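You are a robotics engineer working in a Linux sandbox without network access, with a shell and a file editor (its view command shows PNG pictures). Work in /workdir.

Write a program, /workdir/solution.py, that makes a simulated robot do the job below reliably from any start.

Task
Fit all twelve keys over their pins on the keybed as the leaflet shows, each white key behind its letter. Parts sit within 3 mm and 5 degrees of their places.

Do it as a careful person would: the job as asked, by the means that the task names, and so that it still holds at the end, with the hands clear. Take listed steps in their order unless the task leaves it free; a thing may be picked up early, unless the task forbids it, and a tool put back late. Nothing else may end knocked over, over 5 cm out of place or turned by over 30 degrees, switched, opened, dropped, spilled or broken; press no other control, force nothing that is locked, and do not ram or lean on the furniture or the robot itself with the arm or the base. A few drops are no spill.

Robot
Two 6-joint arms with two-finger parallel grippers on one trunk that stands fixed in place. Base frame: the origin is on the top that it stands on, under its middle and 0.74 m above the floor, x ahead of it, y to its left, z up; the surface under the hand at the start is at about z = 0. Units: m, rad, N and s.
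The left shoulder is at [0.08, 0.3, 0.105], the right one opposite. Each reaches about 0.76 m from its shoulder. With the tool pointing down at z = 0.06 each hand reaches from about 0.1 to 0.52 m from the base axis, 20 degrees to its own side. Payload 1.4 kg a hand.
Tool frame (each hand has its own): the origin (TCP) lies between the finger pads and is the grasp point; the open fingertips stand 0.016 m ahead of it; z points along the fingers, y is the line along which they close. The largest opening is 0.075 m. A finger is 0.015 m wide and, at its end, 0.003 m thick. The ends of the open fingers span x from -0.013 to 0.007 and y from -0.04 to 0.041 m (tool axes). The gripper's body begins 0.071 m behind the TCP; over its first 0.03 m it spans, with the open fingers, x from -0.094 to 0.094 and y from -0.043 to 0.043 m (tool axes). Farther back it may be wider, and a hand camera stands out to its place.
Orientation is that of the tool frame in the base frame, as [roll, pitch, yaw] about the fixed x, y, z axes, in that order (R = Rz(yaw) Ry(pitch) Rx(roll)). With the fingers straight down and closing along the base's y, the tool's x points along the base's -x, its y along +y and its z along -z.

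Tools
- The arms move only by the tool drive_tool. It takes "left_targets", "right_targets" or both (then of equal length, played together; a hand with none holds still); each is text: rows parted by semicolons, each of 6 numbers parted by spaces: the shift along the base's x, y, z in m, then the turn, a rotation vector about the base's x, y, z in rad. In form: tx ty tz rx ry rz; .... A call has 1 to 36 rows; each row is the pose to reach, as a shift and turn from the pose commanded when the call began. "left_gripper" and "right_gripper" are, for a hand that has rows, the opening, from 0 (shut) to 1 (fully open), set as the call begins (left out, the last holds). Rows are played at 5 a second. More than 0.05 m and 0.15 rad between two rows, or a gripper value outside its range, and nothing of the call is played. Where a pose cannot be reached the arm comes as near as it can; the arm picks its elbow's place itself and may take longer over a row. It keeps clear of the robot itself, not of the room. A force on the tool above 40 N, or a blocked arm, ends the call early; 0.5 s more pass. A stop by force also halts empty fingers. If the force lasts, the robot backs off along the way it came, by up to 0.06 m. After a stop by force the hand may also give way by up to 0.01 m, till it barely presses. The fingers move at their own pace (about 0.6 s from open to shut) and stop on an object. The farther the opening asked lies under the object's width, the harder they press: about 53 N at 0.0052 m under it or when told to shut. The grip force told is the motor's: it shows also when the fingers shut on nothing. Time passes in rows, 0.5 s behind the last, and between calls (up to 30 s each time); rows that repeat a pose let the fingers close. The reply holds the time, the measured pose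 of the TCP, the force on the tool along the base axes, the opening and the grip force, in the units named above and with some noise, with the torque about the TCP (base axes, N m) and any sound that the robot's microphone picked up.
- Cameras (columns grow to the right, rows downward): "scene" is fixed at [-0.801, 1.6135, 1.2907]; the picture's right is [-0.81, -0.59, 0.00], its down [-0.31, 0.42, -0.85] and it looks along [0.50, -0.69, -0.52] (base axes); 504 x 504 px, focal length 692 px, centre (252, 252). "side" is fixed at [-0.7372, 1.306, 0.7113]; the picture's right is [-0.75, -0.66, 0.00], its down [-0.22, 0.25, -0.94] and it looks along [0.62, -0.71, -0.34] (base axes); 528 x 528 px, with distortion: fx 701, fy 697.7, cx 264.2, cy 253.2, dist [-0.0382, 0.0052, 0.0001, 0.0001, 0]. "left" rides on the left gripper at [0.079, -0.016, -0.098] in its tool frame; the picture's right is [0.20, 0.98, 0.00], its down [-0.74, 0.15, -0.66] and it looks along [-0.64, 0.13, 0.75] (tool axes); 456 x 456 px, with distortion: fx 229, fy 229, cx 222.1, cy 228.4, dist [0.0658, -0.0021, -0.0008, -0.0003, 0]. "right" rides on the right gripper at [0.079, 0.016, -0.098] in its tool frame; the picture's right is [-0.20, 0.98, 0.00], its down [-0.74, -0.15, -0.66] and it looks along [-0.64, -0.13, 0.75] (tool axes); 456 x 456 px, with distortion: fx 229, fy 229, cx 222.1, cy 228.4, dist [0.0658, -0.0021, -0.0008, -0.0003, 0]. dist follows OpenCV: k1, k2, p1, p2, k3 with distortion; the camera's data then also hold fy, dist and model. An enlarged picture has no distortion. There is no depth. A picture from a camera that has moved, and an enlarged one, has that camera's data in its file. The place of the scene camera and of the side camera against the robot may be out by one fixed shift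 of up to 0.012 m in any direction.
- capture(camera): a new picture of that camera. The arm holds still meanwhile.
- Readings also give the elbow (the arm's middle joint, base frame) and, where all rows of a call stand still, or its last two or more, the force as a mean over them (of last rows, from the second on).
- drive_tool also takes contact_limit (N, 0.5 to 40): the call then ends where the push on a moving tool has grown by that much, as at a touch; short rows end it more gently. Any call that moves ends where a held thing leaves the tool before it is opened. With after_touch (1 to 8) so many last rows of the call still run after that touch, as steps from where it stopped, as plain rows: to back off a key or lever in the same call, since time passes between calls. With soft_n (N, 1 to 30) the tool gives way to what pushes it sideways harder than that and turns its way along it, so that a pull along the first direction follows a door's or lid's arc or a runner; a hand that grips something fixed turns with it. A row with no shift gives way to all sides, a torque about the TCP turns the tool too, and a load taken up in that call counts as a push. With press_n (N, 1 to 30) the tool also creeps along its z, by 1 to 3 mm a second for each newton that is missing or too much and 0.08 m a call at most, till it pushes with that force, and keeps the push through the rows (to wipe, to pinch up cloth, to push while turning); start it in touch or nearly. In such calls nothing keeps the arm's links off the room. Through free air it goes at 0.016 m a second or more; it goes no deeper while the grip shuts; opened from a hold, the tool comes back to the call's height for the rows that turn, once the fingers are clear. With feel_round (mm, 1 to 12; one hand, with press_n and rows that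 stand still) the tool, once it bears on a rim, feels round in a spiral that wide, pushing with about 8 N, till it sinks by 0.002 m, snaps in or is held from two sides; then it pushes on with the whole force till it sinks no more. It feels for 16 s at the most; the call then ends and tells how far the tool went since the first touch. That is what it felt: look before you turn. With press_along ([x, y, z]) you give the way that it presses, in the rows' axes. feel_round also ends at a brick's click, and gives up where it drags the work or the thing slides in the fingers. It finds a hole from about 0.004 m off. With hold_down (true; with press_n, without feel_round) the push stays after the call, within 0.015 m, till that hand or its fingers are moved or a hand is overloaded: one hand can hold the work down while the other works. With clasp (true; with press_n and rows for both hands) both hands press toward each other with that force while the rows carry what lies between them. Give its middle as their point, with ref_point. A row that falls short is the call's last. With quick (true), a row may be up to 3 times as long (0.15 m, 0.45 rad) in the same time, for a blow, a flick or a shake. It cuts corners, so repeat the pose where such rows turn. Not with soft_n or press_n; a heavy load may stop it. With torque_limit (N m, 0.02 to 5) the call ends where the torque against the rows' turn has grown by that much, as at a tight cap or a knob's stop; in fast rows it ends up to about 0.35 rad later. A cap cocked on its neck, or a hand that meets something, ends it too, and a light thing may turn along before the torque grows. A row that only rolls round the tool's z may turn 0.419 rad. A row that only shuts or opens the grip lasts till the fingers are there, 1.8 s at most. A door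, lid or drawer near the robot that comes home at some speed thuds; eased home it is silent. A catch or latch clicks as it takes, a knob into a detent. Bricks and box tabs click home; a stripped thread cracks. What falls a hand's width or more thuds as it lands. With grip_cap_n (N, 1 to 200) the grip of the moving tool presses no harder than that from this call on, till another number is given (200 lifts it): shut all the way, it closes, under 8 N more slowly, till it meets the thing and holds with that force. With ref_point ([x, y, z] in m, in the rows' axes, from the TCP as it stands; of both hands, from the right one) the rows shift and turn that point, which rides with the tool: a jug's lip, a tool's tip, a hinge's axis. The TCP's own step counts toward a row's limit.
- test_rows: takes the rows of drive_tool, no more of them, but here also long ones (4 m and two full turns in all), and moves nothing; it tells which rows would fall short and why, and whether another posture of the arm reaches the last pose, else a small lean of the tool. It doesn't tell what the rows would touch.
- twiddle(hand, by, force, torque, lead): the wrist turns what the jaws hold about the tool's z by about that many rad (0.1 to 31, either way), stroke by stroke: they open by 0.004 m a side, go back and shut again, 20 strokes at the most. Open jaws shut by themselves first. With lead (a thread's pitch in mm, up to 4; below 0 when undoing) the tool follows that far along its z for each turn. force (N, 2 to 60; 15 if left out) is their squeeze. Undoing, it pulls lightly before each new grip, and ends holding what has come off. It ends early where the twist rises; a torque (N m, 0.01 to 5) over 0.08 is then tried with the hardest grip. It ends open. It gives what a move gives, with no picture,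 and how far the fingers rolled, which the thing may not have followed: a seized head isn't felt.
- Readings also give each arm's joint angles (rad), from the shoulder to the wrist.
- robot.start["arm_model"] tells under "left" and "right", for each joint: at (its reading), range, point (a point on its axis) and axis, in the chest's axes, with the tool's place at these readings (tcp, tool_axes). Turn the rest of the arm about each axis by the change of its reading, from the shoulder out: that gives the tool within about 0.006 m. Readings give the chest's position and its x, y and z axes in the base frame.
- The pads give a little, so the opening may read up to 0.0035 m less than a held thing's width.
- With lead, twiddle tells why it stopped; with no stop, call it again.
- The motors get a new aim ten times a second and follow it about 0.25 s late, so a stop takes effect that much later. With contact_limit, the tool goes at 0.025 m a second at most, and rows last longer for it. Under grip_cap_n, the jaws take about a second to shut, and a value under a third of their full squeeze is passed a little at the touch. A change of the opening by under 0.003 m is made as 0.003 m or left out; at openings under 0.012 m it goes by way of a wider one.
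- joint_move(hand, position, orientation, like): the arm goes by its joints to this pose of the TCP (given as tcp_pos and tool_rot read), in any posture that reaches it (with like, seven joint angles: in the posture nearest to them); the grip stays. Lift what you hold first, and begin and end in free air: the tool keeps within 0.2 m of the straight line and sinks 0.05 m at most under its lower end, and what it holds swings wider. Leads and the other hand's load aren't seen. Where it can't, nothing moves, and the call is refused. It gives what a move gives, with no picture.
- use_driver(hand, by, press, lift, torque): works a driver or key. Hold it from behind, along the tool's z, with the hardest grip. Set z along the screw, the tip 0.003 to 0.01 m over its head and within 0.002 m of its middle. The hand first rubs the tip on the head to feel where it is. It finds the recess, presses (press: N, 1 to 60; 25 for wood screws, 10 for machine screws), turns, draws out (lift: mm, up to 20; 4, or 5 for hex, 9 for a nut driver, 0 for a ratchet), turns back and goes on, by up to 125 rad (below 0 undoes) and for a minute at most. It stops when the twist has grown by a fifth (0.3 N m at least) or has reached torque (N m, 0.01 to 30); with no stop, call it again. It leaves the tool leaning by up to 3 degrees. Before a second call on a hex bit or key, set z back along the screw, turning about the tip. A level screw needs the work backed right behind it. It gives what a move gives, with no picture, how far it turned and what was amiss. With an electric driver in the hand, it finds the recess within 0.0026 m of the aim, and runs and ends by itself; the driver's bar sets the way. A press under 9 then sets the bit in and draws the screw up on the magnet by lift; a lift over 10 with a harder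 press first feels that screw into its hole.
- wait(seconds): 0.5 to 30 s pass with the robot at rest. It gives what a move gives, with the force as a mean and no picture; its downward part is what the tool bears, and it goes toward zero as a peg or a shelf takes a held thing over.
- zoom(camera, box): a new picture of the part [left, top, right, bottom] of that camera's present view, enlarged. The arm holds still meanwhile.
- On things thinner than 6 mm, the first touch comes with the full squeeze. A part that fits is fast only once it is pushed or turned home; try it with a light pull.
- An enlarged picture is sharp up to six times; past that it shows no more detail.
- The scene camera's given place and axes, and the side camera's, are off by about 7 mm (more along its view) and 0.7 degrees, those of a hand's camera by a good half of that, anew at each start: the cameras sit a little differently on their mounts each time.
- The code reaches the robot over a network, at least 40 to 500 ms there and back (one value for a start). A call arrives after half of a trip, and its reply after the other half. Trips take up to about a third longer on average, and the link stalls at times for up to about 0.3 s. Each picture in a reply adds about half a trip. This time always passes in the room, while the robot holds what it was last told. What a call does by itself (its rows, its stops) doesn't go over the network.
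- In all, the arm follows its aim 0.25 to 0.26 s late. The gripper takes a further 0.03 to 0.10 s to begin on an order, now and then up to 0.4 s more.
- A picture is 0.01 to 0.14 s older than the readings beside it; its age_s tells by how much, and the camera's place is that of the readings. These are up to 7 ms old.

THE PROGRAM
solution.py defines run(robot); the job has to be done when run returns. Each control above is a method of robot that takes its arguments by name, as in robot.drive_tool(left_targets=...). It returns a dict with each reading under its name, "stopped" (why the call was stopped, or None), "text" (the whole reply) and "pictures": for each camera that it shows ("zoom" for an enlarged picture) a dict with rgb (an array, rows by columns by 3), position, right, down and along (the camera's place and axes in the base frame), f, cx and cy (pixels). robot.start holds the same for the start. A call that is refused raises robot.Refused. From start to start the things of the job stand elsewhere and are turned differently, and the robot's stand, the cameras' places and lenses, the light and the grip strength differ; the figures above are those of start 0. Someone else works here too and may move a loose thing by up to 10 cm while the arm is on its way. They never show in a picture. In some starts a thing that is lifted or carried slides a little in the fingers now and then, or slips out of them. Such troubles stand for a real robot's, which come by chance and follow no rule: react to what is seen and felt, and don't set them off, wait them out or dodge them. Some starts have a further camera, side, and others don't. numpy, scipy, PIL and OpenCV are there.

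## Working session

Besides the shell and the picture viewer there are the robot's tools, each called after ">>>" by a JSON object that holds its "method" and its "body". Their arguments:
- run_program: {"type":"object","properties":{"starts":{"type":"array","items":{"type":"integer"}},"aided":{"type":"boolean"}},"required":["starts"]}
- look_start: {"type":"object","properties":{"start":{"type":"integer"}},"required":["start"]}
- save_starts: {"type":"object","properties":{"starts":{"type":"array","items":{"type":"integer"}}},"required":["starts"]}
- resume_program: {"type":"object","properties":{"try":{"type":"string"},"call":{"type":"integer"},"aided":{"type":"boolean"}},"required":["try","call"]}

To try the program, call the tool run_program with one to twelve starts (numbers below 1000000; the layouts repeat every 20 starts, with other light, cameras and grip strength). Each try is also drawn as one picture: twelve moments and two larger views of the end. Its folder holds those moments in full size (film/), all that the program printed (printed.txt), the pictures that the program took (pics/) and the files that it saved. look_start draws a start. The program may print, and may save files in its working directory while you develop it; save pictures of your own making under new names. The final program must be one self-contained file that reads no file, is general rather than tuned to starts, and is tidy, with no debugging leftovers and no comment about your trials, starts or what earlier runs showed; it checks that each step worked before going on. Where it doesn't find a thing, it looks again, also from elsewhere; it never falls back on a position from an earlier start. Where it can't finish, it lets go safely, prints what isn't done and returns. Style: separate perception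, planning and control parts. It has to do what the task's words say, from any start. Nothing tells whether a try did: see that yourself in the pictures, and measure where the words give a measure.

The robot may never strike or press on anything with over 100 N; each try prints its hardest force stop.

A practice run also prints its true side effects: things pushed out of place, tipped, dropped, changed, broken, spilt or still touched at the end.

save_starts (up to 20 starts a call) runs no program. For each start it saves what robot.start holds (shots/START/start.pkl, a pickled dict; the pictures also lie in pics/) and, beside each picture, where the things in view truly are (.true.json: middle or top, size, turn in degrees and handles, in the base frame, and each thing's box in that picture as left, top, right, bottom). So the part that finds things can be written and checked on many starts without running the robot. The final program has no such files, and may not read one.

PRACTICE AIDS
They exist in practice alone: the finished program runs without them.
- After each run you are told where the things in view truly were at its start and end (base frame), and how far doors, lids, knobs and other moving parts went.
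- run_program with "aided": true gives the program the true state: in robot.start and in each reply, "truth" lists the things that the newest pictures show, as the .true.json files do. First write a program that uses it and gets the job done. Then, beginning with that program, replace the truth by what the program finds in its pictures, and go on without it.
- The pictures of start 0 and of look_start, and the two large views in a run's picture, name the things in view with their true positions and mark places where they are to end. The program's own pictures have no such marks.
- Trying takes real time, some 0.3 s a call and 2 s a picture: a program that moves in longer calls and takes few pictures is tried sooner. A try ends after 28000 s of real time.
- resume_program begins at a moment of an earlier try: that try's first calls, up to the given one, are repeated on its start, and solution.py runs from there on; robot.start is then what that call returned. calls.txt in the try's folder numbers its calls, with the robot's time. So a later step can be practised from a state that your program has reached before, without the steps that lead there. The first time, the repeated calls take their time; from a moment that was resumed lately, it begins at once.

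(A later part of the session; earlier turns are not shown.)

```bash
cd /workdir; sed -n 420,705p src/b_see.py
```

```text
    def plane(self, height):
        """All the paints at this height, and the unexplained ones."""
        if height not in self.planes:
            points = apply(inverse(self.camera), np.insert(self.cells, 2, height, axis=2))
            self.planes[height] = [np.pad(self.picture.lookup(image, points, UNSEEN), self.MARGIN, constant_values=UNSEEN)
                                   for image in (self.picture.paints, self.unexplained)]
        return self.planes[height]

    def place(self, cells):
        return self.origin + (np.array(cells) - self.MARGIN) * self.CELL

    def felt_patches(self):
        """The flat pose of each patch of felt that is about as large as the keybed."""
        count, labels = cv2.connectedComponents(np.uint8(self.plane(28.0)[0] == FELT))
        boxes = [cv2.minAreaRect(np.argwhere(labels == label)) for label in range(1, count)]
        return [flat(*self.place(middle), angle * DEG) for middle, sides, angle in boxes
                if np.abs(np.array(sides) * self.CELL / KEYBED_SHAPE.size[:2] - 1).max() < 0.35]

    def candidates(self, template):
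        """Keys, each with a score, that lie where the picture has the template's paints."""
        places = np.argwhere(self.plane(template.end_height)[1] == WOOD)
        places = places[np.linalg.norm(self.place(places) - self.camera[:2, 3], axis=1) < 1.35 * self.camera[2, 3]]
        places = places[::len(places) // 2000 + 1]
        floor, fits = np.isin(self.plane(0.0)[1], (BOARD, OTHER)), []
        for inside, paint, height in zip(template.inside, template.paint, template.height):
            paints, unexplained = self.plane(height)
            fit = paints == paint if inside else floor | (unexplained == BOARD) | (unexplained == OTHER)
            fits.append(np.maximum(np.uint8(fit) * 2, paints == UNSEEN))
        fits, strides, scored = np.array(fits), np.array([len(floor), 1]), []
        for yaw in np.arange(0, 360, 3) * DEG:
            offsets = np.rint(template.spots @ flat(0, 0, yaw)[:2, :2].T / self.CELL).astype(int)
            hits = fits.ravel()[(places @ strides)[:, None] + offsets @ strides + np.arange(len(fits)) * floor.size]
            shares = hits.reshape(len(places), len(fits) // template.COUNT, template.COUNT).mean(2) / 2
            scores = (shares.min(1) + 2 * shares.mean(1)) / 3
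            scored += [(scores[i], *self.place(places[i]), yaw) for i in np.argsort(-scores)[:60] if scores[i] > 0.7]
        chosen = []
        for score, x, y, yaw in sorted(scored, reverse=True):
            if all(np.hypot(x - other[1], y - other[2]) > 20 for other in chosen):
                chosen.append((score, x, y, yaw))
        return [(score, replace(template.key, pose=flat(*place) @ template.key.pose)) for score, *place in chosen]


def glyph(ink):
    """The inked part of an image at a standard size, for comparing letters."""
    rows, columns = np.nonzero(ink > 0.5)
    ink = ink[rows.min():rows.max() + 1, columns.min():columns.max() + 1]
    ink = cv2.GaussianBlur(cv2.resize(np.float32(ink), (20, 26), interpolation=cv2.INTER_AREA), (0, 0), 1.0)
    return unit(ink.ravel() - ink.mean())


GLYPHS = {letter: glyph(cv2.putText(np.zeros((99, 99), np.uint8), letter, (9, 85), cv2.FONT_HERSHEY_SIMPLEX, 3, 1, 9))
          for letter in TAIL_OFFSETS}


def read_letter(picture, frame):
    """The letter on the head of a white key at this pose in the camera's frame; None if it isn't clear."""
    (front, right), (rear, left) = LETTER_AREA
    spots = np.moveaxis(np.mgrid[rear:front:-0.25, left:right:-0.25], 0, -1)
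    points = apply(frame, np.insert(spots, 2, KEY_SHAPES["D"].size[2], axis=2))
    if picture.shows(points).mean() < 0.97:
        return None
    grey = picture.sample(picture.project(points)).mean(2)
    dark, light = np.percentile(grey, (4, 70))
    ink = np.clip((light - grey) / max(light - dark, 1), 0, 1)
    _, labels, stats, middles = cv2.connectedComponentsWithStats(np.uint8(ink > 0.5))
    central = np.abs(middles / ink.shape[::-1] - 0.5).max(1) < 0.3
    wanted = [label for label in np.nonzero(central & (stats[:, cv2.CC_STAT_AREA] > 60))[0] if label]
    if dark > 0.75 * light or not wanted:
        return None
    seen = glyph(ink * cv2.dilate(np.uint8(np.isin(labels, wanted)), np.ones((7, 7), np.uint8)))
    (best, letter), (second, _) = sorted(((seen @ sample, name) for name, sample in GLYPHS.items()), reverse=True)[:2]
    return letter if best > max(0.7, second + 0.05) else None


def cover_is_right(picture, camera, key):
    """Whether a key's ivory or ebony has hardly anywhere a paint that shade wouldn't give it."""
    frame = inverse(camera) @ key.pose
    points = apply(frame, key.shape.cover)
    expected, seen = cast([key.shape], [frame], np.zeros(3), points)[3], picture.lookup(picture.paints, points, UNSEEN)
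    wrong = (expected == EBONY) & np.isin(seen, (IVORY, WOOD)) | (expected == IVORY) & np.isin(seen, (BOARD, WOOD))
    return wrong.mean() < 0.2


def is_buried(key, bodies):
    """Whether a good part of a key's length would lie within other bodies."""
    return (room(bodies, apply(key.pose, key.shape.spine(20)) + (0, 0, 4)) < 0).mean() > 0.25


def recognise(picture, seen, key, known):
    """Fit a guessed key to a matched picture and read its letter; tell how well it fits, or 0 unless it is whole."""
    for reach in (13, 8):
        fitted = match(picture, seen.camera, seen.covariance, [key], reach, backdrop=known)
        key.pose, frame = fitted.poses[key], inverse(fitted.camera) @ fitted.poses[key]
        key.face = round(np.arctan2(*key.pose[2, 1:3]) / (np.pi / 2)) % 4
        if key.kind != BLACK and key.face == 0:
            key.kind = read_letter(picture, frame)
        if not key.kind or not fitted.confirms(key, 0.2):
            return 0.0
    ends = key.shape.corners[np.abs(key.shape.corners[:, 0] - key.shape.centre[0]) > key.shape.centre[0] - 1]
    whole = picture.shows(apply(frame, ends)).all() and fitted.evidence[key] >= 60
    return fitted.support[key] if whole and cover_is_right(picture, fitted.camera, key) else 0.0


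def new_keys(picture, seen, templates):
    """The keys that a matched picture shows besides the known ones."""
    known = seen.fixed()
    view, resting = TopView(picture, seen.camera, known), [body for body in known if not body.held]
    guesses = sorted((guess for template in templates for guess in view.candidates(template)), key=lambda g: -g[0])
    guesses = [key for _, key in guesses if not is_buried(key, resting)][:40]
    fits, new = {key: recognise(picture, seen, key, known) for key in guesses}, []
    for key in sorted(guesses, key=lambda key: -fits[key] - 0.05 * (key.slack is ON_BOARD)):
        if fits[key] >= 0.85 and not is_buried(key, resting + new):
            new.append(key if key.slack is ON_BOARD else replace(key, slack=ASKEW))
    return new


class Calibration:
    """A running estimate of where an arm's tool and camera truly are for given joint readings.

    Its state is the base's shift, the six joint offsets, and a twist at the tool that fades as the arm moves on.
    """
    PASSING = spread(1.2, 0.25)

    def __init__(self, chain, mount):
        self.chain, self.mount = chain, mount
        self.state = np.r_[0, 0, -BOARD_THICKNESS, np.zeros(12)]
        self.last_angles = chain.rest
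        self.doubt()

    def doubt(self):
        """Trust the estimate no more than at first, till the keybed has been found."""
        self.covariance = np.diag(np.r_[40, 40, 5, np.array([3, 1.5, 1.5, 3, 3, 3]) * DEG, np.zeros(6)] ** 2)
        self.covariance[9:, 9:] = self.PASSING
        self.anchored = False

    def tool(self, angles, state=None):
        state = self.state if state is None else state
        return pose(state[:3]) @ self.chain.forward(angles + state[3:9])[0] @ from_twist(state[9:])

    def angles(self, tool):
        """The joint readings at which the tool is truly at this pose, or None."""
        angles = self.chain.solve(pose(-self.state[:3]) @ tool @ inverse(from_twist(self.state[9:])))
        return None if angles is None else angles - self.state[3:9]

    def predict(self, angles):
        """The camera's pose at these joint readings, and its covariance."""
        keep = 0.8 * np.exp(-np.linalg.norm(angles - self.last_angles) / 0.3)
        fade = np.r_[np.ones(9), np.full(6, keep)]
        self.state, self.last_angles = self.state * fade, angles
        self.covariance *= np.outer(fade, fade)
        self.covariance[9:, 9:] += (1 - keep ** 2) * self.PASSING
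        camera, slopes = self.linearised()
        return camera, slopes @ self.covariance @ slopes.T

    def linearised(self):
        camera = self.tool(self.last_angles) @ self.mount
        nudged = [self.tool(self.last_angles, self.state + nudge) @ self.mount for nudge in np.eye(15) * 1e-5]
        return camera, np.array([to_twist(inverse(camera) @ other) / 1e-5 for other in nudged]).T

    def correct(self, seen):
        """Take over what a match says about the camera whose pose was last predicted."""
        for _ in range(3):
            camera, slopes = self.linearised()
            expected = slopes @ self.covariance @ slopes.T
            gain = self.covariance @ slopes.T @ np.linalg.inv(expected)
            self.state = self.state + gain @ to_twist(inverse(camera) @ seen.camera)
        self.covariance -= gain @ (expected - seen.covariance) @ gain.T
        self.anchored = True


class Ground:
    """A map of where the board has been seen to be bare, and where something unknown has been seen on it."""
    CELL, ORIGIN = 3.0, np.array([0.0, -660.0])

    def __init__(self):
        self.cells = np.insert(np.moveaxis(np.mgrid[:220, :440], 0, -1) * self.CELL + self.ORIGIN, 2, 0, axis=2)
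        self.paint = np.full(self.cells.shape[:2], UNSEEN)

    def update(self, picture, seen):
        covered = widened(expected_paints(picture, seen.camera, seen.fixed()) != BOARD, 5)
        near = np.linalg.norm(self.cells - seen.camera[:3, 3], axis=2) < 2 * seen.camera[2, 3]
        points = apply(inverse(seen.camera), self.cells[near])
        paint = picture.lookup(np.where(covered, UNSEEN, picture.paints), points, UNSEEN)
        self.paint[near] = np.where(np.isin(paint, (BOARD, WOOD, IVORY)), paint, self.paint[near])

    def index(self, points):
        return np.rint((points[..., :2] - self.ORIGIN) / self.CELL).astype(int).clip(0, np.array(self.paint.shape) - 1)

    def clearance(self, bodies, points):
        """How far these points are from the bodies and from wherever else the board isn't known to be bare."""
        unknown = widened(~widened(self.paint == BOARD, 6), 6)
        taken = np.uint8(unknown | widened(~widened(~np.isin(self.paint, (WOOD, IVORY)), 1), 1))
        for body in bodies:
            for corners in apply(body.pose, body.shape.corners).reshape(-1, 8, 3):
                cv2.fillConvexPoly(taken, cv2.convexHull(np.int32(self.index(corners)[:, ::-1])), 1)
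        distance = cv2.distanceTransform(1 - taken, cv2.DIST_L2, 5) * self.CELL
        return distance[tuple(np.moveaxis(self.index(points), -1, 0))]


class Scene:
    """Where the keybed and the keys are believed to be."""

    def __init__(self):
        self.keybed = None
        self.keys = []
        self.last_seen = {}
        self.ground = Ground()

    def resting(self, without=None):
        return [body for body in [self.keybed] + self.keys if body not in (None, without) and not body.held]

    def loose(self, kind):
        return [key for key in self.keys if key.kind == kind and key.loose]

    def occupant(self, seat):
        return next((key for key in self.keys if key.seat is seat), None)

    def place_of(self, seat):
        return self.keybed.pose @ seat.pose

    def lose(self, key):
        """Give up a key's pose, but remember where to look for it."""
        self.keys = [other for other in self.keys if other is not key]
        self.last_seen[key.kind] = key.centre

    def admit(self, new):
        """Take in keys that have just been found. If that makes too many, the nearest like one has moved here."""
        for key in new:
            if sum(other.kind == key.kind for other in self.keys) >= sum(seat.kind == key.kind for seat in SEATS):
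                stale = [other for other in self.loose(key.kind) if other not in new]
                if not stale:
                    continue
                self.keys.remove(min(stale, key=lambda other: np.linalg.norm(other.centre - key.centre)))
            self.keys.append(key)

    def locate_keybed(self, picture, camera, covariance):
        """Search the picture for the keybed, and return the camera's pose as the keybed tells it, or None."""
        found = []
        for patch, quarter in product(TopView(picture, camera).felt_patches(), range(4)):
            guess = Body("keybed", patch @ flat(0, 0, quarter * np.pi / 2), ON_BOARD)
            seated = [replace(key, pose=guess.pose @ key.seat.pose, slack=ON_BOARD) for key in self.keys if key.seat]
            seen = match(picture, camera, covariance, [guess] + seated, 26)
            if seen.confirms(guess) and seen.evidence[guess] > 250:
                found.append((seen.support[guess], seen.poses[guess], seen.camera))
        if not found:
            return None
        _, frame, camera = max(found, key=lambda entry: entry[0])
        self.keybed = self.keybed or Body("keybed", flat(*frame[:2, 3], heading(frame)), FIXED)
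        return self.keybed.pose @ inverse(frame) @ camera

    def update(self, picture, calibration, angles, load=None, focus=(), templates=()):
        """Bring the scene and an arm's calibration in line with a new picture, and return the match.

        The keys in focus are searched for more widely, and the templates tell which unknown keys to search for.
        """
        camera, covariance = calibration.predict(angles)
        loads = [load] if load else []
        if calibration.anchored:
            seen = match_scene(picture, camera, covariance, self.resting() + loads)
        elif (start := self.locate_keybed(picture, camera, covariance)) is not None:
            seen = match(picture, camera, covariance, self.resting() + loads, 13, {None: start})
        else:
            return Match(camera, covariance, {})
        in_view = seen.evidence.get(self.keybed, 0)
        if in_view > 250 and not seen.confirms(self.keybed, 0.45):
            calibration.doubt()
        if in_view > 60 and not is_settled(covariance) and not seen.confirms(self.keybed, 0.8):
            return Match(camera, covariance, {})
        for key in focus:
            refit(picture, seen, key)
        gone = [key for key in self.keys if key.loose and seen.denies(key)]
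        for key in gone:
            self.lose(key)
            del seen.poses[key]
        if templates or gone:
            self.admit(new_keys(picture, seen, templates or STANDING))
            seen = match(picture, camera, covariance, self.resting() + loads, 3, {None: seen.camera, **seen.poses})
        if any(seen.confirms(body) for body in self.resting()) and (in_view <= 250 or seen.confirms(self.keybed, 0.45)):
            calibration.correct(seen)
        for key in self.keys:
            if key.loose and seen.confirms(key):
                key.pose = seen.poses[key]
        self.ground.update(picture, seen)
        return seen
```

```bash
cd /workdir; cat src/c_plan.py; cat src/d_control.py
```

```text
# ======================================================================================================================
# Planning
# ======================================================================================================================

LOOSE_HEIGHT = KEY_SHAPES[BLACK].size[2]
HEADROOM = 10.0
JOINT_RESERVE = 0.08
STOPOVER_ROOM = 24.0
PITCHES = (8, 14, 2, 20, 26, 32)


class Setback(Exception):
    """A step didn't work out."""


@dataclass(frozen=True)
class Grasp:
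    """A way to hold a key that has this face toward the hand.

    The fingertips reach over it by the bite at a station along it, and lean away from the camera by the pitch in
    degrees. The camera is over the key's front, unless reversed. Before they shut, the fingers have this much play.
    """
    kind: str
    face: int
    station: float
    bite: float
    pitch: float = 0.0
    reverse: bool = False
    play: float = 20.0

    @cached_property
    def section(self):
        """The bounds of the key's blocks at the station, with the face turned up."""
        blocks = KEY_SHAPES[self.kind].corners.reshape(-1, 8, 3)
        blocks = blocks[(blocks[:, :, 0].min(1) < self.station) & (self.station < blocks[:, :, 0].max(1))]
        corners = apply(rolled(self.face), blocks.reshape(-1, 3))
        return np.array([corners.min(0), corners.max(0)])

    @property
    def width(self):
        return np.ptp(self.section[:, 1])

    @cached_property
    def tool(self):
        """The tool's pose in the key's frame."""
        spot = (self.station, self.section[:, 1].mean(), self.section[1, 2] - self.bite)
        return (rolled(-self.face) @ pose(spot, (0, 0, np.pi * self.reverse)) @ pose(turn=(0, -self.pitch * DEG, 0))
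                @ POINTING_DOWN @ pose((-FINGER[2, 0], 0, -FINGERTIP)))

    def squared(self, in_tool):
        """Where a key that stood between the fingers at this pose is once they have shut on it."""
        frame = in_tool @ rolled(-self.face)
        along, across = unit(frame[:3, 0] * (1, 0, 1)), np.array([0, np.sign(frame[1, 1]), 0])
        origin = frame[:3, 3] * (1, 0, 1) - across * self.section[:, 1].mean()
        return pose(origin, np.c_[along, across, np.cross(along, across)]) @ rolled(self.face)


def hand_points(least, most):
    """Points on the leading side of the hand, in the tool's frame, as it opens from one width to another."""
    fingers = [(x, side * y, FINGERTIP - back - (x < -5)) for back, side in product((0, 10, 22), (1, -1))
               for x in np.linspace(FINGER[2, 0], FINGER[4, 0] - back, 3)
               for y in np.linspace(least / 2 + 0.5, most / 2 + 4 + 0.18 * back, 5)]
    return np.vstack([fingers, PALM])


def release_room(scene, tool, opening):
    """How far an open hand at this pose is above the things that lie round the place of its key."""
    return room(scene.resting(), apply(tool, hand_points(opening, opening))).min()


def with_room(scene, key, grasp):
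    """The grasp with as much play as the things round the key leave the fingers; None if there is too little."""
    tool, bodies = key.pose @ grasp.tool, [key] + [body for body in scene.resting() if not is_buried(body, [key])]
    for play in (20, 14, 9):
        if room(bodies, apply(tool, hand_points(grasp.width + 1, grasp.width + play)), tool[:3, 2]).min() > 1.5:
            return replace(grasp, play=play)
    return None


def lift_needed(scene, tool, carried=None):
    """How far a tool must be raised for the hand, and a key (kind, pose in the tool) in it, to clear all nearby."""
    points = hand_points(30, 30)[::2]
    if carried:
        kind, in_tool = carried
        points = np.vstack([points, apply(in_tool, KEY_SHAPES[kind].edge[::12])])
    points = apply(tool, points)
    floor = np.full(len(points), LOOSE_HEIGHT)
    for body in scene.resting():
        corners = apply(flat(0, 0, -heading(body.pose)) @ body.pose, body.shape.corners)
        local = apply(flat(0, 0, -heading(body.pose)), points)
        near = ((local > corners.min(0) - 25) & (local < corners.max(0) + 25))[:, :2].all(1)
        floor[near] = np.maximum(floor[near], corners[:, 2].max())
    return max(0.0, (floor + HEADROOM - points[:, 2]).max())


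def backed_off(scene, tool):
    """The tool's pose, drawn back along the fingers till they clear all nearby."""
    return tool @ pose((0, 0, lift_needed(scene, tool) / tool[2, 2]))


def route(scene, calibration, start, goal, carried):
    """Tool poses along a straight line, turning as the joints would, and raised where something is in the way."""
    ends = [calibration.angles(end) for end in (start, goal)]
    if ends[0] is None or ends[1] is None:
        raise Setback("a place is out of reach")
    turn = np.abs((ends[1] - ends[0])[[0, 5]]).sum() / 2 + np.linalg.norm(difference(goal, start)[3:]) / 2
    count = 1 + int(max(np.linalg.norm(goal[:3, 3] - start[:3, 3]) / 20, turn / 0.08))
    path = [pose(between(start, goal, share)[:3, 3], calibration.tool(ends[0] + share * (ends[1] - ends[0]))[:3, :3])
            for share in np.linspace(0, 1, count + 1)]
    lifts = [lift_needed(scene, tool, carried) for tool in path]
    return [raised(tool, max(lifts[max(0, index - 1):index + 2])) for index, tool in enumerate(path)]


def ease(calibration, tool):
    """The least distance of the joints from their ends at this pose of the tool."""
    return calibration.chain.margin(calibration.angles(tool))


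def carrying_ease(scene, calibration, kind, frame, in_tool):
    """The same for holding a key at this pose, and above it."""
    tool = frame @ inverse(in_tool)
    below = ease(calibration, tool)
    return below if below < 0 else min(below, ease(calibration, raised(tool, lift_needed(scene, tool, (kind, in_tool)))))


def viewpoint(calibration, spot, swing=0.0):
    """A pose within the arm's reach from which its camera looks down on a spot, turned aside by the swing."""
    outward = spot[:2] - calibration.chain.points[0, :2]
    yaw = np.clip(np.arctan2(outward[1], outward[0]) + swing, -1.7, 1.7)
    for short, pitch in product(sorted(range(-100, 400, 20), key=lambda short: (short < 0, abs(short))), (6, 14, 22)):
        tool = flat(*spot[:2] - short * unit(outward), yaw, 110) @ pose(turn=(0, -pitch * DEG, 0)) @ POINTING_DOWN
        if ease(calibration, tool) > JOINT_RESERVE:
            return tool
    raise Setback("a place can't be looked at")


def room_at(scene, key, frames):
    """For each of these poses, how far a key's middle line would be from anything else on the board."""
    spines = np.array([apply(frame, key.shape.spine(16)) for frame in frames])
    return scene.ground.clearance(scene.resting(key), spines).min(1)


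def stopovers(scene, key):
    """Poses in which a key can lie on the bare board round the keybed, the roomiest and straightest first."""
    rest = key.shape.rest(key.face)
    rest = pose(-apply(rest, key.shape.centre) * (1, 1, 0)) @ rest
    places = np.array(list(product(range(-170, 91, 10), range(-280, 281, 10), np.arange(-90, 91, 15) * DEG)))
    frames = [scene.keybed.pose @ flat(*place) @ rest for place in places]
    rooms = room_at(scene, key, frames)
    merits = np.minimum(rooms, STOPOVER_ROOM + 10) - np.abs(places[:, 2]) - np.abs(places[:, 1]) / 100
    return [frames[index] for index in np.argsort(-merits) if rooms[index] > STOPOVER_ROOM]


def place_to_put_down(scene, calibration, key, in_tool):
    """A stopover that an arm can reach with the key that it holds."""
    for frame in stopovers(scene, key):
        if carrying_ease(scene, calibration, key.kind, frame, in_tool) > JOINT_RESERVE:
            return frame
    raise Setback("there is no free place to put the key down")


@dataclass
class Transfer:
    """One hand takes a key and brings it to its seat, to a stopover, or to where the other hand takes it over."""
    side: str
    grasp: Grasp
    goal: np.ndarray
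    is_stopover: bool = False
    taker: "Transfer" = None


class Planner:
    """Finds the next transfer of a key on its way to a seat."""

    def __init__(self, scene, calibrations, key, seat):
        self.scene, self.calibrations, self.key, self.seat = scene, calibrations, key, seat

    def ease(self, transfer, frame):
        return carrying_ease(self.scene, self.calibrations[transfer.side], self.key.kind, frame,
                             inverse(transfer.grasp.tool))

    def insertions(self):
        """The key is gripped as deep as lets it go well down its pins before the fingers meet its neighbours."""
        kind, place = self.key.kind, self.scene.place_of(self.seat)
        others = Scene()
        others.keybed, others.keys = self.scene.keybed, [key for key in self.scene.keys if key is not self.key]
        bite = np.clip(release_room(others, place @ Grasp(kind, 0, STATIONS[kind][0], 0).tool, 20) + 1.5, 5, 10)
        return [Transfer(side, Grasp(kind, 0, STATIONS[kind][0], bite, pitch), place)
                for pitch, side in product(PITCHES[:4], self.calibrations)]

    def handovers(self):
        """Each hand leans in from its own side, so that the second one gets the key by the next face toward its top."""
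        kind, face, found = self.key.kind, self.key.face, []
        for (giver, taker), x, pitch in product(permutations(self.calibrations), (280, 340), PITCHES[:4]):
            turn = 1 if giver == "left" else -1
            if face != -turn % 4:
                goal = pose((x, 0, 90)) @ rolled(face - turn / 2) @ pose(-self.key.shape.centre)
                taking = Transfer(taker, Grasp(kind, (face - turn) % 4, STATIONS[kind][0], 9, 8), goal)
                if self.ease(taking, goal) > JOINT_RESERVE:
                    found.append(Transfer(giver, Grasp(kind, face, STATIONS[kind][-1], 8, pitch), goal, taker=taking))
        return found

    def begun(self, transfer, start):
        """The transfer with its grasp fitted to the key at this pose, and how easy that is; None if it can't be."""
        value = self.ease(transfer, start)
        grasp = value > JOINT_RESERVE and with_room(self.scene, replace(self.key, pose=start), transfer.grasp)
        return (replace(transfer, grasp=grasp), value) if grasp else None

    def easiest(self, endings, start):
        """Of transfers, each with its ease at its goal, the first that is easy from this start, else the easiest."""
        options = [(begun[0], min(begun[1], value, 2 * JOINT_RESERVE)) for transfer, value in endings
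                   if (begun := self.begun(transfer, start))]
        return max(options, key=lambda option: option[1])[0] if options else None

    def next_transfer(self):
        key = self.key
        endings = [(transfer, value) for transfer in (self.handovers() if key.face else self.insertions())
                   if (value := self.ease(transfer, transfer.goal)) > JOINT_RESERVE]
        if direct := self.easiest(endings, key.pose):
            return direct
        places = stopovers(self.scene, key)
        places = places[:60] + places[60::len(places) // 200 + 1]
        useful = cache(lambda index: self.easiest(endings, places[index]) is not None)
        for bite, station, reverse, pitch, side in product(
                (10, 7, 5), STATIONS[key.kind], (False, True), PITCHES, self.calibrations):
            grasp = Grasp(key.kind, key.face, station, bite, pitch, reverse)
            if begun := self.begun(Transfer(side, grasp, None, is_stopover=True), key.pose):
                for index, place in enumerate(places):
                    if useful(index) and self.begun(begun[0], place):
                        return replace(begun[0], goal=place)
        raise Setback("no hand can bring the key to its seat")


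# ======================================================================================================================
# Control
# ======================================================================================================================

TOUCH = 28.0


class Arm:
    """An arm with its gripper and its camera. Poses of the tool are its true ones, as far as they are known."""

    def __init__(self, robot, side, scene):
        self.robot, self.side, self.scene = robot, side, scene
        self.chain = Chain(robot.start, side)
        self.read(robot.start)
        self.command = self.reading
        shot = robot.start["pictures"][side]
        self.nominal_mount = inverse(self.reading) @ self.camera_reading(shot)
        picture = Picture(shot)
        self.gain = picture.gain
        self.mount, _ = find_mount([(picture, self.opening)], self.nominal_mount)
        self.calibration = Calibration(self.chain, self.mount)
        self.load = None

    @staticmethod
    def camera_reading(shot):
        return pose(np.array(shot["position"]) * 1000, nearest_rotation([shot["right"], shot["down"], shot["along"]]))

    def read(self, reply):
        turn = Rotation.from_euler("xyz", reply[f"{self.side}_tool_rot"]).as_matrix()
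        self.reading = pose(np.array(reply[f"{self.side}_tcp_pos"]) * 1000, turn)
        self.opening = reply[f"{self.side}_opening"] * 1000

    @property
    def angles(self):
        return self.chain.solve(self.reading)

    @property
    def tool(self):
        return self.calibration.tool(self.angles)

    @property
    def carried(self):
        """The held key's kind and its pose in the tool's frame."""
        return self.load and (self.load.kind, self.mount @ self.load.pose)

    def look(self, focus=None, explore=False):
        shot = self.robot.capture(camera=self.side)["pictures"][self.side]
        self.reading = self.camera_reading(shot) @ inverse(self.nominal_mount)
        picture = Picture(shot, self.gain)
        self.gain = picture.gain
        picture.hide_gripper(self.mount, self.opening)
        return self.scene.update(picture, self.calibration, self.angles, self.load, focus, explore)

    def play(self, readings, opening=None, **options):
        """Drive through poses given as the arm reads them, and return whether it got to the end unhindered."""
        rows = [difference(reading, self.command) / (1000, 1000, 1000, 1, 1, 1) for reading in readings]
        options[f"{self.side}_targets"] = "; ".join(" ".join(f"{value:.5f}" for value in row) for row in rows)
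        if opening is not None:
            options[f"{self.side}_gripper"] = opening / FULL_OPENING
        reply = self.robot.drive_tool(**options)
        self.read(reply)
        through = not reply["stopped"] and not any("out of reach" in name for name in reply)
        self.command = between(readings[-1], self.reading, 0.4) if through else self.reading
        if self.load and (self.opening < 6 or "left the" in str(reply["stopped"])):
            raise Setback("the key has slipped from the fingers")
        return through

    def follow(self, path, stride=30.0, opening=None, **options):
        """Move the tool through these poses, by at most the stride in a row."""
        readings = [self.command]
        for tool in path:
            angles = self.calibration.angles(tool)
            if angles is None:
                raise Setback("a place is out of reach")
            start, goal = readings[-1], self.chain.forward(angles)[0]
            step = difference(goal, start)
            count = 1 + int(max(np.linalg.norm(step[:3]) / stride, np.linalg.norm(step[3:]) / 0.13))
            readings += [between(start, goal, (row + 1) / count) for row in range(count)]
        readings = readings[1:] + readings[-1:]
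        return all(self.play(part, opening, **options) for part in np.array_split(readings, 1 + len(readings) // 34))

    def rise(self, height):
        return self.follow([raised(self.tool, height)], stride=8.0)

    def lower(self, goal, stride=4.0):
        """Move gently to a pose nearby, and stop at a touch."""
        return self.follow([goal], stride, contact_limit=TOUCH)

    def travel(self, goal, opening=None):
        """Go up clear of everything, and over to the goal or as near above it as is clear."""
        lift = lift_needed(self.scene, self.tool, self.carried)
        if lift > 3:
            self.rise(lift)
        if not self.follow(route(self.scene, self.calibration, self.tool, goal, self.carried)[1:], opening=opening):
            raise Setback(f"the {self.side} arm didn't get through")

    def set_fingers(self, opening):
        self.play([self.command] * 4, opening)

    def park(self):
        """Withdraw to a place in front of the arm's own shoulder, out of the other arm's way."""
        place = pose(self.chain.points[0] * (1, 1.1, 0) + (250, 0, 125)) @ POINTING_DOWN
        if np.linalg.norm(self.tool[:3, 3] - place[:3, 3]) > 40:
            self.travel(place)
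```

```bash
cd /workdir; cat src/e_job.py; cat src/z_debug.py; cat dev/lib.py dev/snap.py dev/f.sh
```

```text
# ======================================================================================================================
# The job
# ======================================================================================================================

PICK_OPENING = 32.0
RELEASE_OPENING = 18.0
HOVER = 23.0


def hole_errors(kind, frame, place):
    """From a key's two holes to where they are when it lies at the place, in the place's axes."""
    return HOLES[kind] - apply(inverse(place) @ frame, HOLES[kind])


def height_over(kind, frame, place):
    return -hole_errors(kind, frame, place)[:, 2].min()


def sidestep(scene, seat):
    """How far to aim beside a white key's place, to keep off the neighbour that is already there."""
    gaps = [seat.pose[1, 3] - key.seat.pose[1, 3] for key in scene.keys if key.seat and BLACK not in (key.kind, seat.kind)]
    return 0.4 * sum(np.sign(gap) for gap in gaps if abs(gap) < 25)


def squared_in_fingers(kind, in_tool):
    """Where a key that stood between the fingers is once they have shut on it."""
    along, across = unit(in_tool[:3, 0] * (1, 0, 1)), np.array([0, np.sign(in_tool[1, 1]), 0])
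    origin = in_tool[:3, 3] * (1, 0, 1) - across * TAIL_OFFSETS.get(kind, 0.0)
    return pose(origin, np.c_[along, across, np.cross(along, across)])


class Job:
    def __init__(self, robot):
        self.scene = Scene()
        self.arms = {side: Arm(robot, side, self.scene) for side in ("left", "right")}
        self.leads = []

    def call(self, side):
        """The arm of this side, with the other one out of its way."""
        for arm in self.arms.values():
            if arm.side != side:
                arm.park()
        return self.arms[side]

    def nearest_side(self, spot):
        return min(self.arms, key=lambda side: np.linalg.norm(self.arms[side].chain.points[0, :2] - spot[:2]))

    def view(self, side, spot, swing=0.0):
        arm = self.call(side)
        arm.travel(viewpoint(arm.calibration, np.array(spot, float), swing), opening=0)
        return arm.look(explore=True)

    def get_bearings(self):
        """Have each hand find the keybed, and then the keys on its side of it."""
        for side, sign in (("left", 1), ("right", -1)):
            calibration = self.arms[side].calibration
            for x, y in product((320, 260, 400), (70, 0, 150, -70)):
                spot = (x, sign * y) if self.scene.keybed is None else self.scene.keybed.centre[:2] + (x - 370, y - 70)
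                self.view(side, spot, sign * 0.3)
                if calibration.anchored:
                    break
            else:
                raise Setback(f"the {side} camera doesn't find the keybed")
            for x in (-150, -70, 10, 90):
                self.view(side, apply(self.scene.keybed.pose, (x, sign * 240, 0)))

    def find(self, seat):
        """A loose key for this seat."""
        spots = [(lead, swing) for lead in self.leads[-1:] for swing in (0.0, 0.9, -0.9)]
        spots += [(apply(self.scene.keybed.pose, (x, y, 0)), swing)
                  for swing, y, x in product((0.0, 0.9, -0.9), (240, -240, 140, -140, 340, -340, 0), (-10, -110, 90))]
        for spot, swing in spots[:9]:
            keys = self.scene.loose(seat.kind)
            if keys:
                return min(keys, key=lambda key: np.linalg.norm(key.centre - self.scene.place_of(seat)[:3, 3]))
            self.view(self.nearest_side(spot), spot, swing)
        raise RuntimeError(f"key {seat.name} isn't to be found")

    def forget(self, key, spot):
        self.scene.keys = [other for other in self.scene.keys if other is not key]
        self.leads.append(spot)

    def pick(self, arm, key, grasp):
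        arm.travel(key.pose @ grasp, PICK_OPENING)
        for attempt in range(6):
            before = key.centre
            if not arm.look(key).confirms(key):
                self.forget(key, before)
                raise Setback("the key isn't where it was")
            if np.linalg.norm(key.centre - before) > 15:
                raise Setback("the key has been moved")
            miss = difference(key.pose @ grasp, arm.tool)
            if np.linalg.norm(miss[:2]) > 5 or np.linalg.norm(miss[3:]) > 3 * DEG:
                arm.travel(key.pose @ grasp)
            elif abs(miss[2]) > 1.2 + 0.3 * attempt or np.linalg.norm(miss[:2]) > 2.5:
                if not arm.lower(key.pose @ grasp, 5.0):
                    raise Setback("the fingers met something beside the key")
            else:
                break
        else:
            raise Setback("the hand doesn't settle at the key")
        in_tool = squared_in_fingers(key.kind, inverse(arm.tool) @ key.pose)
        arm.set_fingers(0)
        if not 7 < arm.opening < 14:
            arm.set_fingers(PICK_OPENING)
            self.forget(key, key.centre)
            raise Setback("the fingers didn't shut on the key")
        key.pose, key.slack, key.seat, key.held, arm.load = inverse(arm.mount) @ in_tool, IN_FINGERS, None, True, key
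        arm.rise(lift_needed(self.scene, arm.tool, arm.carried))
        self.held_pose(arm)

    def held_pose(self, arm, in_the_open=True):
        """Look where the held key is. Only in the open is enough of it seen to tell whether it has slid."""
        key = arm.load
        seen = arm.look(key if in_the_open else None)
        if seen.denies(key) or (in_the_open and not seen.confirms(key)):
            raise Setback("the key isn't in the fingers as it was")
        slid = np.abs(hole_errors(key.kind, seen.poses[key], key.pose)).max() > 0.6
        if in_the_open and (slid or key.slack is IN_FINGERS):
            key.pose, key.slack = seen.poses[key], GRIPPED
        return seen.camera @ key.pose

    def tool_for(self, arm, frame):
        return frame @ inverse(arm.carried[1])

    def release(self, arm, opening):
        key = arm.load
        key.pose, key.slack, key.held, arm.load = arm.tool @ arm.carried[1], ON_BOARD, False, None
        arm.set_fingers(opening)
        return key

    def lay_down(self, arm, place):
        arm.travel(self.tool_for(arm, place))
        self.held_pose(arm)
        arm.lower(self.tool_for(arm, raised(place, -1.5)))
        key = self.release(arm, 26)
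        key.pose = flat(*key.pose[:2, 3], heading(key.pose))
        arm.rise(lift_needed(self.scene, arm.tool, None))
        arm.look(key)

    def align(self, arm, place, height, frame):
        """Bring the held key by sight from where it was last seen to this height over a place; tell where it gets."""
        goal = raised(place, height)
        for turn in range(5):
            errors = hole_errors(arm.load.kind, frame, goal)
            if (np.abs(errors) < np.array([1.1, 0.8, 2.2]) + 0.1 * turn).all() or (turn > 1 and errors[:, 2].max() < -3):
                break
            tool = self.tool_for(arm, goal)
            arm.follow([raised(tool, 4)] * int(errors[:, 2].mean() > -3) + [tool], 3.0, contact_limit=TOUCH)
            frame = self.held_pose(arm, height >= HOVER)
        return frame

    def insert(self, arm, seat):
        kind, place = seat.kind, self.scene.place_of(seat)
        arm.travel(self.tool_for(arm, place))
        for shift in (0, 0, 1.5, -1.5):
            aim = place @ pose((shift, sidestep(self.scene, seat), 0))
            frame = self.align(arm, aim, HOVER, self.held_pose(arm))
            frame = self.align(arm, aim, PIN_LENGTH + 3, frame)
            if height_over(kind, frame, place) < PIN_LENGTH + 7:
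                seated = self.tool_for(arm, aim)
                arm.lower(raised(seated, max(0.0, -finger_room(self.scene, seated, RELEASE_OPENING, None)) - 2), 2.5)
                frame = self.held_pose(arm, False)
            if height_over(kind, frame, place) < PIN_LENGTH - 2:
                key = self.release(arm, RELEASE_OPENING)
                key.pose, key.slack, key.seat = place, OVER_PINS, seat
                arm.rise(lift_needed(self.scene, arm.tool, None))
                return self.check(arm, key)
            arm.rise(HOVER + 8 - height_over(kind, frame, place))
            arm.load.slack = IN_FINGERS
        raise Setback("the key doesn't go over its pins")

    def check(self, arm, key):
        key.slack = OVER_PINS
        seen = arm.look(key)
        key.slack = ON_PINS
        errors = hole_errors(key.kind, seen.poses[key], key.pose)
        if not seen.confirms(key) or np.abs(errors).max() > 2:
            print(f"Key {key.seat.name} doesn't sit right.")

    def recover(self):
        for arm in self.arms.values():
            if arm.load and arm.opening < 6:
                self.forget(arm.load, arm.tool[:3, 3])
                arm.load = None
                arm.look(explore=True)
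            elif arm.load:
                raise RuntimeError("still held")

    def fill(self, seat):
        for _ in range(8):
            try:
                key = self.find(seat)
                transfer = plan_transfer(self.scene, {side: arm.calibration for side, arm in self.arms.items()}, key, seat)
                arm = self.call(transfer.side)
                self.pick(arm, key, transfer.grasp)
                if transfer.stopover is None:
                    return self.insert(arm, seat)
                self.lay_down(arm, transfer.stopover)
            except Setback as setback:
                print(f"Key {seat.name}: {setback}.")
                self.recover()

    def run(self):
        self.get_bearings()
        for seat in SEATS:
            self.fill(seat)
        for arm in self.arms.values():
            arm.park()


def run(robot):
    Job(robot).run()


# ---- debug ----
import sys, pickle, time, traceback, copy
LOG = []; T0 = [0.0]; NCALL = [0]
def _f(v, n=1): return '(' + ' '.join(f'{x:.{n}f}' for x in np.ravel(v)) + ')'
def _d(t): return _f(np.asarray(t) * [1, 1, 1, 1 / DEG, 1 / DEG, 1 / DEG])
def P(*a): LOG.append(dict(kind='text', text=' '.join(str(x) for x in a), n=NCALL[0]))
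_print = print
def print(*a):
    P('PRINT', *a); _print(f'[{NCALL[0]}]', *a)
class Spy:
    def __init__(s, r): s.r = r; s.start = r.start; s.Refused = r.Refused; s.last = None
    def __getattr__(s, name):
        def call(**k):
            NCALL[0] += 1; rep = getattr(s.r, name)(**k); s.last = rep
            if name == 'drive_tool':
                h = 'left' if 'left_targets' in k else 'right'; rows = k[h + '_targets'].split(';')
                odd = [str(v)[:90] for kk, v in rep.items() if 'reach' in kk or 'sound' in kk or 'hear' in kk]
                P('   drive', h[0], len(rows), _d(np.array(rows[-1].split(), float) * [1000, 1000, 1000, 1, 1, 1]), {kk: v for kk, v in k.items() if 'targets' not in kk} or '', 'F', _f(rep[h + '_wrist_force'], 0), 'op', round(rep[h + '_opening'] * 1000, 1), 't', rep['time_s'], rep['stopped'] or '', odd or '')
            return rep
        return call
_look = Arm.look
def look(s, focus=None, explore=False):
    before = list(s.scene.keys); pred = s.tool @ s.mount; t = time.time(); prior = [copy.copy(b) for b in s.scene.resting() + [s.load] * bool(s.load)]; cal = copy.deepcopy(s.calibration)
    m = _look(s, focus, explore)
    shot = s.robot.last['pictures'][s.side]
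    bodies = [replace(b, pose=m.poses[b]) for b in m.poses]
    LOG.append(dict(kind='pic', gain=s.gain, n=NCALL[0], side=s.side, shot={**shot, 'rgb': cv2.imencode('.png', np.asarray(shot['rgb']))[1]}, mount=s.mount, op=s.opening, cam=m.camera, angles=s.angles,
                    cal=(cal.state, cal.covariance, cal.last_angles, cal.anchored), truth=s.robot.last.get('truth'),
                    prior=[(b.kind, b.pose, b.slack, b.seat and b.seat.name, b.held) for b in prior], bodies=[(b.kind, b.pose, b.slack, b.seat and b.seat.name, b.held) for b in bodies]))
    P('  look', s.side[0], '%.1fs' % (time.time() - t), _d(difference(m.camera, pred)), ' '.join('%s%s:%d/%.2f' % ('*' if b.held else '' if b in before or b.kind == 'keybed' else '+', b.kind[:2], m.evidence[b], m.support[b]) for b in m.support if m.evidence[b] > 20 and (b.held or b is focus or b not in before or m.support[b] < .7 or explore)),
      ('GONE ' + str([k.kind for k in before if k not in s.scene.keys])) * any(k not in s.scene.keys for k in before),
      ('hand ' + _d(to_twist(inverse(POINTING_DOWN) @ s.mount @ m.poses[s.load]))) if s.load and s.load in m.poses else '')
    return m
Arm.look = look
_he = hole_errors
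def hole_errors(kind, frame, place):
    e = _he(kind, frame, place)
    if sys._getframe(1).f_code.co_name == 'check': P('    holes off', _f(-e[0], 2), _f(-e[1], 2))
    return e
_hp = Job.held_pose
def held_pose(s, arm, *a):
    before, tight = arm.load.pose, arm.load.slack is GRIPPED; f = _hp(s, arm, *a); d = _he(arm.load.kind, before, arm.load.pose)
    if np.abs(d).max() > (1.5 if tight else 4.5): print('slid' if tight else 'gripped', arm.load.kind, _f(d))
    near = min(SEATS, key=lambda x: np.linalg.norm(s.scene.place_of(x)[:3, 3] - f[:3, 3])); e = -_he(arm.load.kind, f, s.scene.place_of(near))
    if np.abs(e[:, :2]).max() < 10: P('    at', _f(e[0], 1), _f(e[1], 1))
    return f
Job.held_pose = held_pose
def _trace(cls, name):
    f = getattr(cls, name)
    def g(s, *a, **k):
        P(name.upper(), *[x.side if isinstance(x, Arm) else x.name if isinstance(x, Seat) else x.kind + _f(x.centre, 0) if isinstance(x, Body) else _f(x[:3, 3], 0) if isinstance(x, np.ndarray) and x.ndim == 2 else x for x in a]); r = f(s, *a, **k); return r
    setattr(cls, name, g)
for _n in [n for n in vars(Job) if n in 'view fill pick lay_down insert align release recover press check inspect put_away search'.split()]: _trace(Job, _n)
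def _rows(B): return [(b.kind, b.pose, b.slack, b.seat and b.seat.name, b.held) for b in B]
def snapshot(job):
    LOG.append(dict(kind='snap', n=NCALL[0], bodies=_rows([job.scene.keybed] + job.scene.keys), ground=job.scene.ground,
                    arms={k: copy.deepcopy({**{a: v for a, v in vars(arm).items() if isinstance(v, (np.ndarray, float))}, 'cal': {a: v for a, v in vars(arm.calibration).items() if a != 'chain'}}) for k, arm in job.arms.items()}))
_fill = Job.fill
def fill(s, *a):
    snapshot(s); return _fill(s, *a)
Job.fill = fill
_run = run
def run(robot):
    try: _run(Spy(robot))
    except Exception as x: P(traceback.format_exc()); print("CRASH", repr(x))
    finally:
        pickle.dump(dict(log=LOG, start={k: v for k, v in robot.start.items()}), open('log.pkl', 'wb'))
        open('log.txt', 'w').write('\n'.join(f"{e['n']:4d} {e['text']}" for e in LOG if e['kind'] == 'text'))
        _print('calls', NCALL[0])
import pickle,sys,time,glob
src=''.join(open(f).read() for f in sorted(glob.glob('/workdir/src/[a-y]_*.py')))
open('/tmp/_all.py','w').write(src)
exec(compile(src,'/tmp/_all.py','exec'))
np.set_printoptions(precision=2,suppress=True,linewidth=220)
def toolpose(r,h): return pose(np.array(r[h+'_tcp_pos'])*1000,Rotation.from_euler('xyz',r[h+'_tool_rot']).as_matrix())
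def campose(d): return pose(np.array(d['position'])*1000,Rotation.from_matrix(np.array([d['right'],d['down'],d['along']]).T).as_matrix())
def degs(t): return t*[1,1,1,1/DEG,1/DEG,1/DEG]
def draw(pic,camera,bodies,poses=None,k=2,rows=340):
    im=cv2.resize((pic.rgb*.85).clip(0,255).astype(np.uint8)[:,:,::-1],None,fx=k,fy=k,interpolation=cv2.INTER_CUBIC)
    if bodies:
        P=[(poses or {}).get(b,b.pose) for b in bodies]; P=[p if b.held else inverse(camera)@p for b,p in zip(bodies,P)]
        o,l,t,w,c,_=expected_edges(pic,[b.shape for b in bodies],P,len(P))
        if len(o):
            pts=np.array([apply(P[i],x) for i,x in zip(o,l)]); e=pic.find_edges(pts,t,w,c,2); m=e.misses(pts)
            for q,r in zip(pic.project(pts),m): cv2.circle(im,tuple((((q+.5)*k-.5)*16).astype(int)),int(10*min(k,3.5)),(0,255,0) if abs(r)<.5 else (0,255,255) if abs(r)<1.2 else (0,0,255),-1,cv2.LINE_AA,4)
    cs,_=cv2.findContours(cv2.resize(np.uint8(pic.hidden),None,fx=k,fy=k),cv2.RETR_LIST,cv2.CHAIN_APPROX_NONE); cv2.drawContours(im,cs,-1,(255,0,255),1)
    return im[:int(rows*k)]
def mont(ims,cols,path='/workdir/pics/m.png'):
    ims=list(ims); ims+=[ims[0]*0]*(-len(ims)%cols)
    cv2.imwrite(path,np.vstack([np.hstack(ims[i:i+cols]) for i in range(0,len(ims),cols)]))
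def label(im,t):
    im=np.ascontiguousarray(im); cv2.putText(im,t,(4,im.shape[0]-6),0,.55,(0,255,255),2); return im
exec(open('/workdir/dev/show.py').read().split("if __name__")[0])
def restore(run,n=10**6):
    L=load(run); s=[e for e in L['log'] if e['kind']=='snap' and e['n']<=n][-1]
    sc=Scene(); B=bodies_of(s['bodies']); sc.keybed=B[0]; sc.keys=B[1:]; sc.ground=s['ground']; C={}
    for k,a in s['arms'].items():
        C[k]=Calibration(Chain(L['start'],k),a['mount']); vars(C[k]).update(a['cal'])
    return sc,C,s
f () 
{ 
    awk -v a=$2 -v b=$3 '$1+0>=a && $1+0<=b' runs/$1/log.txt | sed "s/{'contact_limit': 28.0}/c/; s/{'[a-z]*_gripper': \([0-9.]\{3,4\}\)[0-9]*}/g\1/; s/ t [0-9.]* / /; s/   */ /g" | cut -c1-170
}
```

```bash
cd /workdir; cat dev/show.py dev/stats.py dev/t14.py dev/t16.py dev/t20.py exp/e8.py; ls runs | head -80; du -sh runs; df -h /workdir | tail -1
```

```text
# show.py RUN n1 n2 ... : overlays of logged looks
exec(open('/workdir/dev/lib.py').read())
def load(run):
    return pickle.load(open(f'/workdir/runs/{run}/log.pkl','rb'))
def pic_of(e):
    p=Picture({**e['shot'],'rgb':cv2.imdecode(e['shot']['rgb'],1)},e.get('gain',1.4)); p.hide_gripper(e['mount'],e['op']); return p
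def bodies_of(rows): return [Body(k,p,s,next((x for x in SEATS if x.name==n),None),h) for k,p,s,n,h in rows]
if __name__=='__main__':
    import os
    L=load(sys.argv[1]); E={e['n']:e for e in L['log'] if e['kind']=='pic'}; ims=[]
    k=float(os.environ.get('K',1.3)); box=[int(v) for v in os.environ.get('BOX','0 0 456 310').split()]
    for a in sys.argv[2:]:
        e=E[int(a)]; im=draw(pic_of(e),e['cam'],[] if os.environ.get('RAW') else bodies_of(e['bodies']),k=k,rows=456)
        ims.append(label(im[int(box[1]*k):int(box[3]*k),int(box[0]*k):int(box[2]*k)],a))
    mont(ims,min(len(ims),int(1850/ims[0].shape[1])))
import re,sys,numpy as np,collections
ke=[];pk=collections.defaultdict(list);held=collections.defaultdict(list);holes=collections.defaultdict(list)
for r in sys.argv[1:]:
    mode=None;cur=None;ck=None
    for l in open(f'/workdir/runs/{r}/log.txt'):
        w=l.split()
        if len(w)<2: continue
        if w[1]=='PICK': mode='pick'; kind=w[3].split('(')[0][:2]; cur=[]; pk[kind=='bl'].append((cur,r,w[0]))
        elif w[1] in('INSERT','LAY_DOWN','RECOVER','VIEW'): mode=w[1]
        if w[1]=='CHECK': ck=w[3][:2]=='bl'
        if w[1]=='holes': holes[ck].append(([float(x) for x in re.findall(r'-?\d+\.\d+',l)],r,w[0]))
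        if w[1]=='look':
            for s,k,e,v in re.findall(r'([*+]?)(\w+):(\d+)/([\d.]+)',l):
                if k=='ke': ke.append((int(e),float(v),r,w[0]))
                elif s=='*': held[k=='bl',mode].append(float(v))
                elif mode=='pick' and k==kind: cur.append(float(v))
for lo,hi in((20,50),(50,100),(100,200),(200,400),(400,2000)):
    v=sorted((x[1],x[2][4:],x[3]) for x in ke if lo<=x[0]<hi); print('keybed',lo,len(v),np.percentile([x[0] for x in v],(1,5,50)).round(2),v[:3])
for k,v in pk.items():
    q=sorted((max(c),r[4:],n) for c,r,n in v if c); print('pick best',k,len(q),q[:8])
for k,v in held.items(): print('held',k,len(v),np.percentile(v,(0,2,10,50)).round(2))
for k,v in holes.items():
    a=np.array([x[0] for x in v]); print('holes',k,a.mean(0).round(2),a.std(0).round(2),[(x[1][4:],x[2]) for x in v if np.abs(x[0]).max()>1.5])
# redo logged matches from their priors and draw them
exec(open('dev/show.py').read().split("if __name__")[0])
import os
def calib(L,e):
    c=Calibration(Chain(L['start'],e['side']),e['mount']); c.state,c.covariance,c.last_angles,c.anchored=[np.copy(x) for x in e['cal']]; return c
if __name__=='__main__':
  ims=[]
  for a in sys.argv[1:]:
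    r,n=a.split(':'); L=load(r); e=[x for x in L['log'] if x['kind']=='pic' and x['n']==int(n)][0]
    B=bodies_of(e['prior']); p=pic_of(e); cam,cov=calib(L,e).predict(e['angles']); m=match(p,cam,cov,B,13)
    print(a,'sd',degs(np.sqrt(np.diag(cov))),degs(difference(m.camera,cam)),' '.join('%s:%d/%.2f%s'%(b.kind[:2],m.evidence[b],m.support[b],degs(to_twist(inverse(b.pose)@m.poses[b]))[[0,1,5]].round(1)) for b in B if m.evidence[b]>20))
    ims.append(label(draw(p,m.camera,B,m.poses,k=1.35),a))
  mont(ims,3)
# replay logged looks through Scene.update
exec(open('dev/t14.py').read().split("if __name__=='__main__':\n  ims")[0])
def replay(a,focus=None,explore=False,slack=None):
    r,n=a.split(':'); L=load(r); e=[x for x in L['log'] if x['kind']=='pic' and x['n']==int(n)][0]
    B=bodies_of(e['prior']); sc=Scene(); sc.keybed=B[0]; sc.keys=B[1:]; held=next((b for b in B if b.held),None); p=pic_of(e)
    f=held if focus=='held' else next((b for b in B if b.seat and b.slack[2,2]>4),None) if focus else None
    t=time.time(); m=sc.update(p,calib(L,e),e['angles'],held,f,explore)
    print(a,'%.1fs %.2f'%(time.time()-t,m.overall),' '.join('%s%s:%d/%.2f'%('' if b in B else '+',b.kind[:2],m.evidence[b],m.support[b]) for b in m.support if m.evidence[b]>15), hole_errors(f.kind,f.pose,m.poses[f]).ravel() if f else '')
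    return label(draw(p,m.camera,list(m.poses),m.poses,k=1.35),a)
if __name__=='__main__':
    mont([replay(a,os.environ.get('FOCUS'),bool(os.environ.get('EXPLORE'))) for a in sys.argv[1:]],3)
# replay all exploring looks of the first survey with the present code, from an empty list of keys
exec(open('dev/t14.py').read().split("if __name__=='__main__':\n  ims")[0])
for r in sys.argv[1:]:
    L=load(r); first=[e['n'] for e in L['log'] if e['kind']=='snap'][0]; sc=Scene(); t=time.time(); low=[]
    for e in L['log']:
        if e['kind']=='pic' and e['n']<=first and e['bodies']:
            sc.keybed=bodies_of(e['bodies'])[0]; c=calib(L,e)
            m=sc.update(pic_of(e),c,e['angles'],None,None,True); low+=['%d:%s%d/%.2f'%(e['n'],b.kind[:2],m.evidence[b],m.support[b]) for b in m.support if m.evidence[b]>40 and m.support[b]<.8]
    print(r,'%.0fs'%(time.time()-t),len(sc.keys),''.join(sorted(k.kind[0] for k in sc.keys)),low)
def jobrun(self):
    self.get_bearings()
    keys=[k for k in self.scene.keys if k.kind==BLACK]+[k for k in self.scene.keys if k.kind in 'CDG']
    keys.sort(key=lambda k:-k.centre[1])
    for key in keys:
        side=self.nearest_side(key.centre); arm=self.call(side)
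        grasp,v=best_grasp(self.scene,arm.calibration,key.kind,key.pose,key.pose,10,False)
        if v<JOINT_RESERVE: continue
        sf=arm.set_fingers
        def closing(op):
            if op==0: arm.look(key,close=True)
            sf(op)
        arm.set_fingers=closing
        self.pick(arm,key,grasp); arm.set_fingers=sf; place=arm.tool@arm.carried[1]; p0=key.pose
        def both():
            key.pose=p0; arm.look(); key.pose=p0; arm.look(close=True); key.pose=p0
        both(); arm.rise(42); both()
        self.lay_down(arm,place)
    for a in self.arms.values(): a.park()
Job.run=jobrun
002_start6
003_start6
004_start6
005_start6
006_start3
006_start6
007_start0
007_start1
007_start2
007_start3
007_start4
007_start5
007_start7
007_start8
008_start1
009_start2
009_start3
009_start4
010_start0
010_start1
010_start2
010_start3
011_start2
012_start3
012_start4
013_start0
013_start1
013_start10
013_start9
014_start11
014_start12
014_start13
014_start14
014_start15
014_start16
014_start20
014_start6
015_start13
015_start14
015_start15
015_start17
015_start18
015_start19
015_start20
015_start21
015_start22
015_start23
015_start24
015_start6
2.7G	runs
/dev/vda        252G  4.4G   77G   6% /
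```

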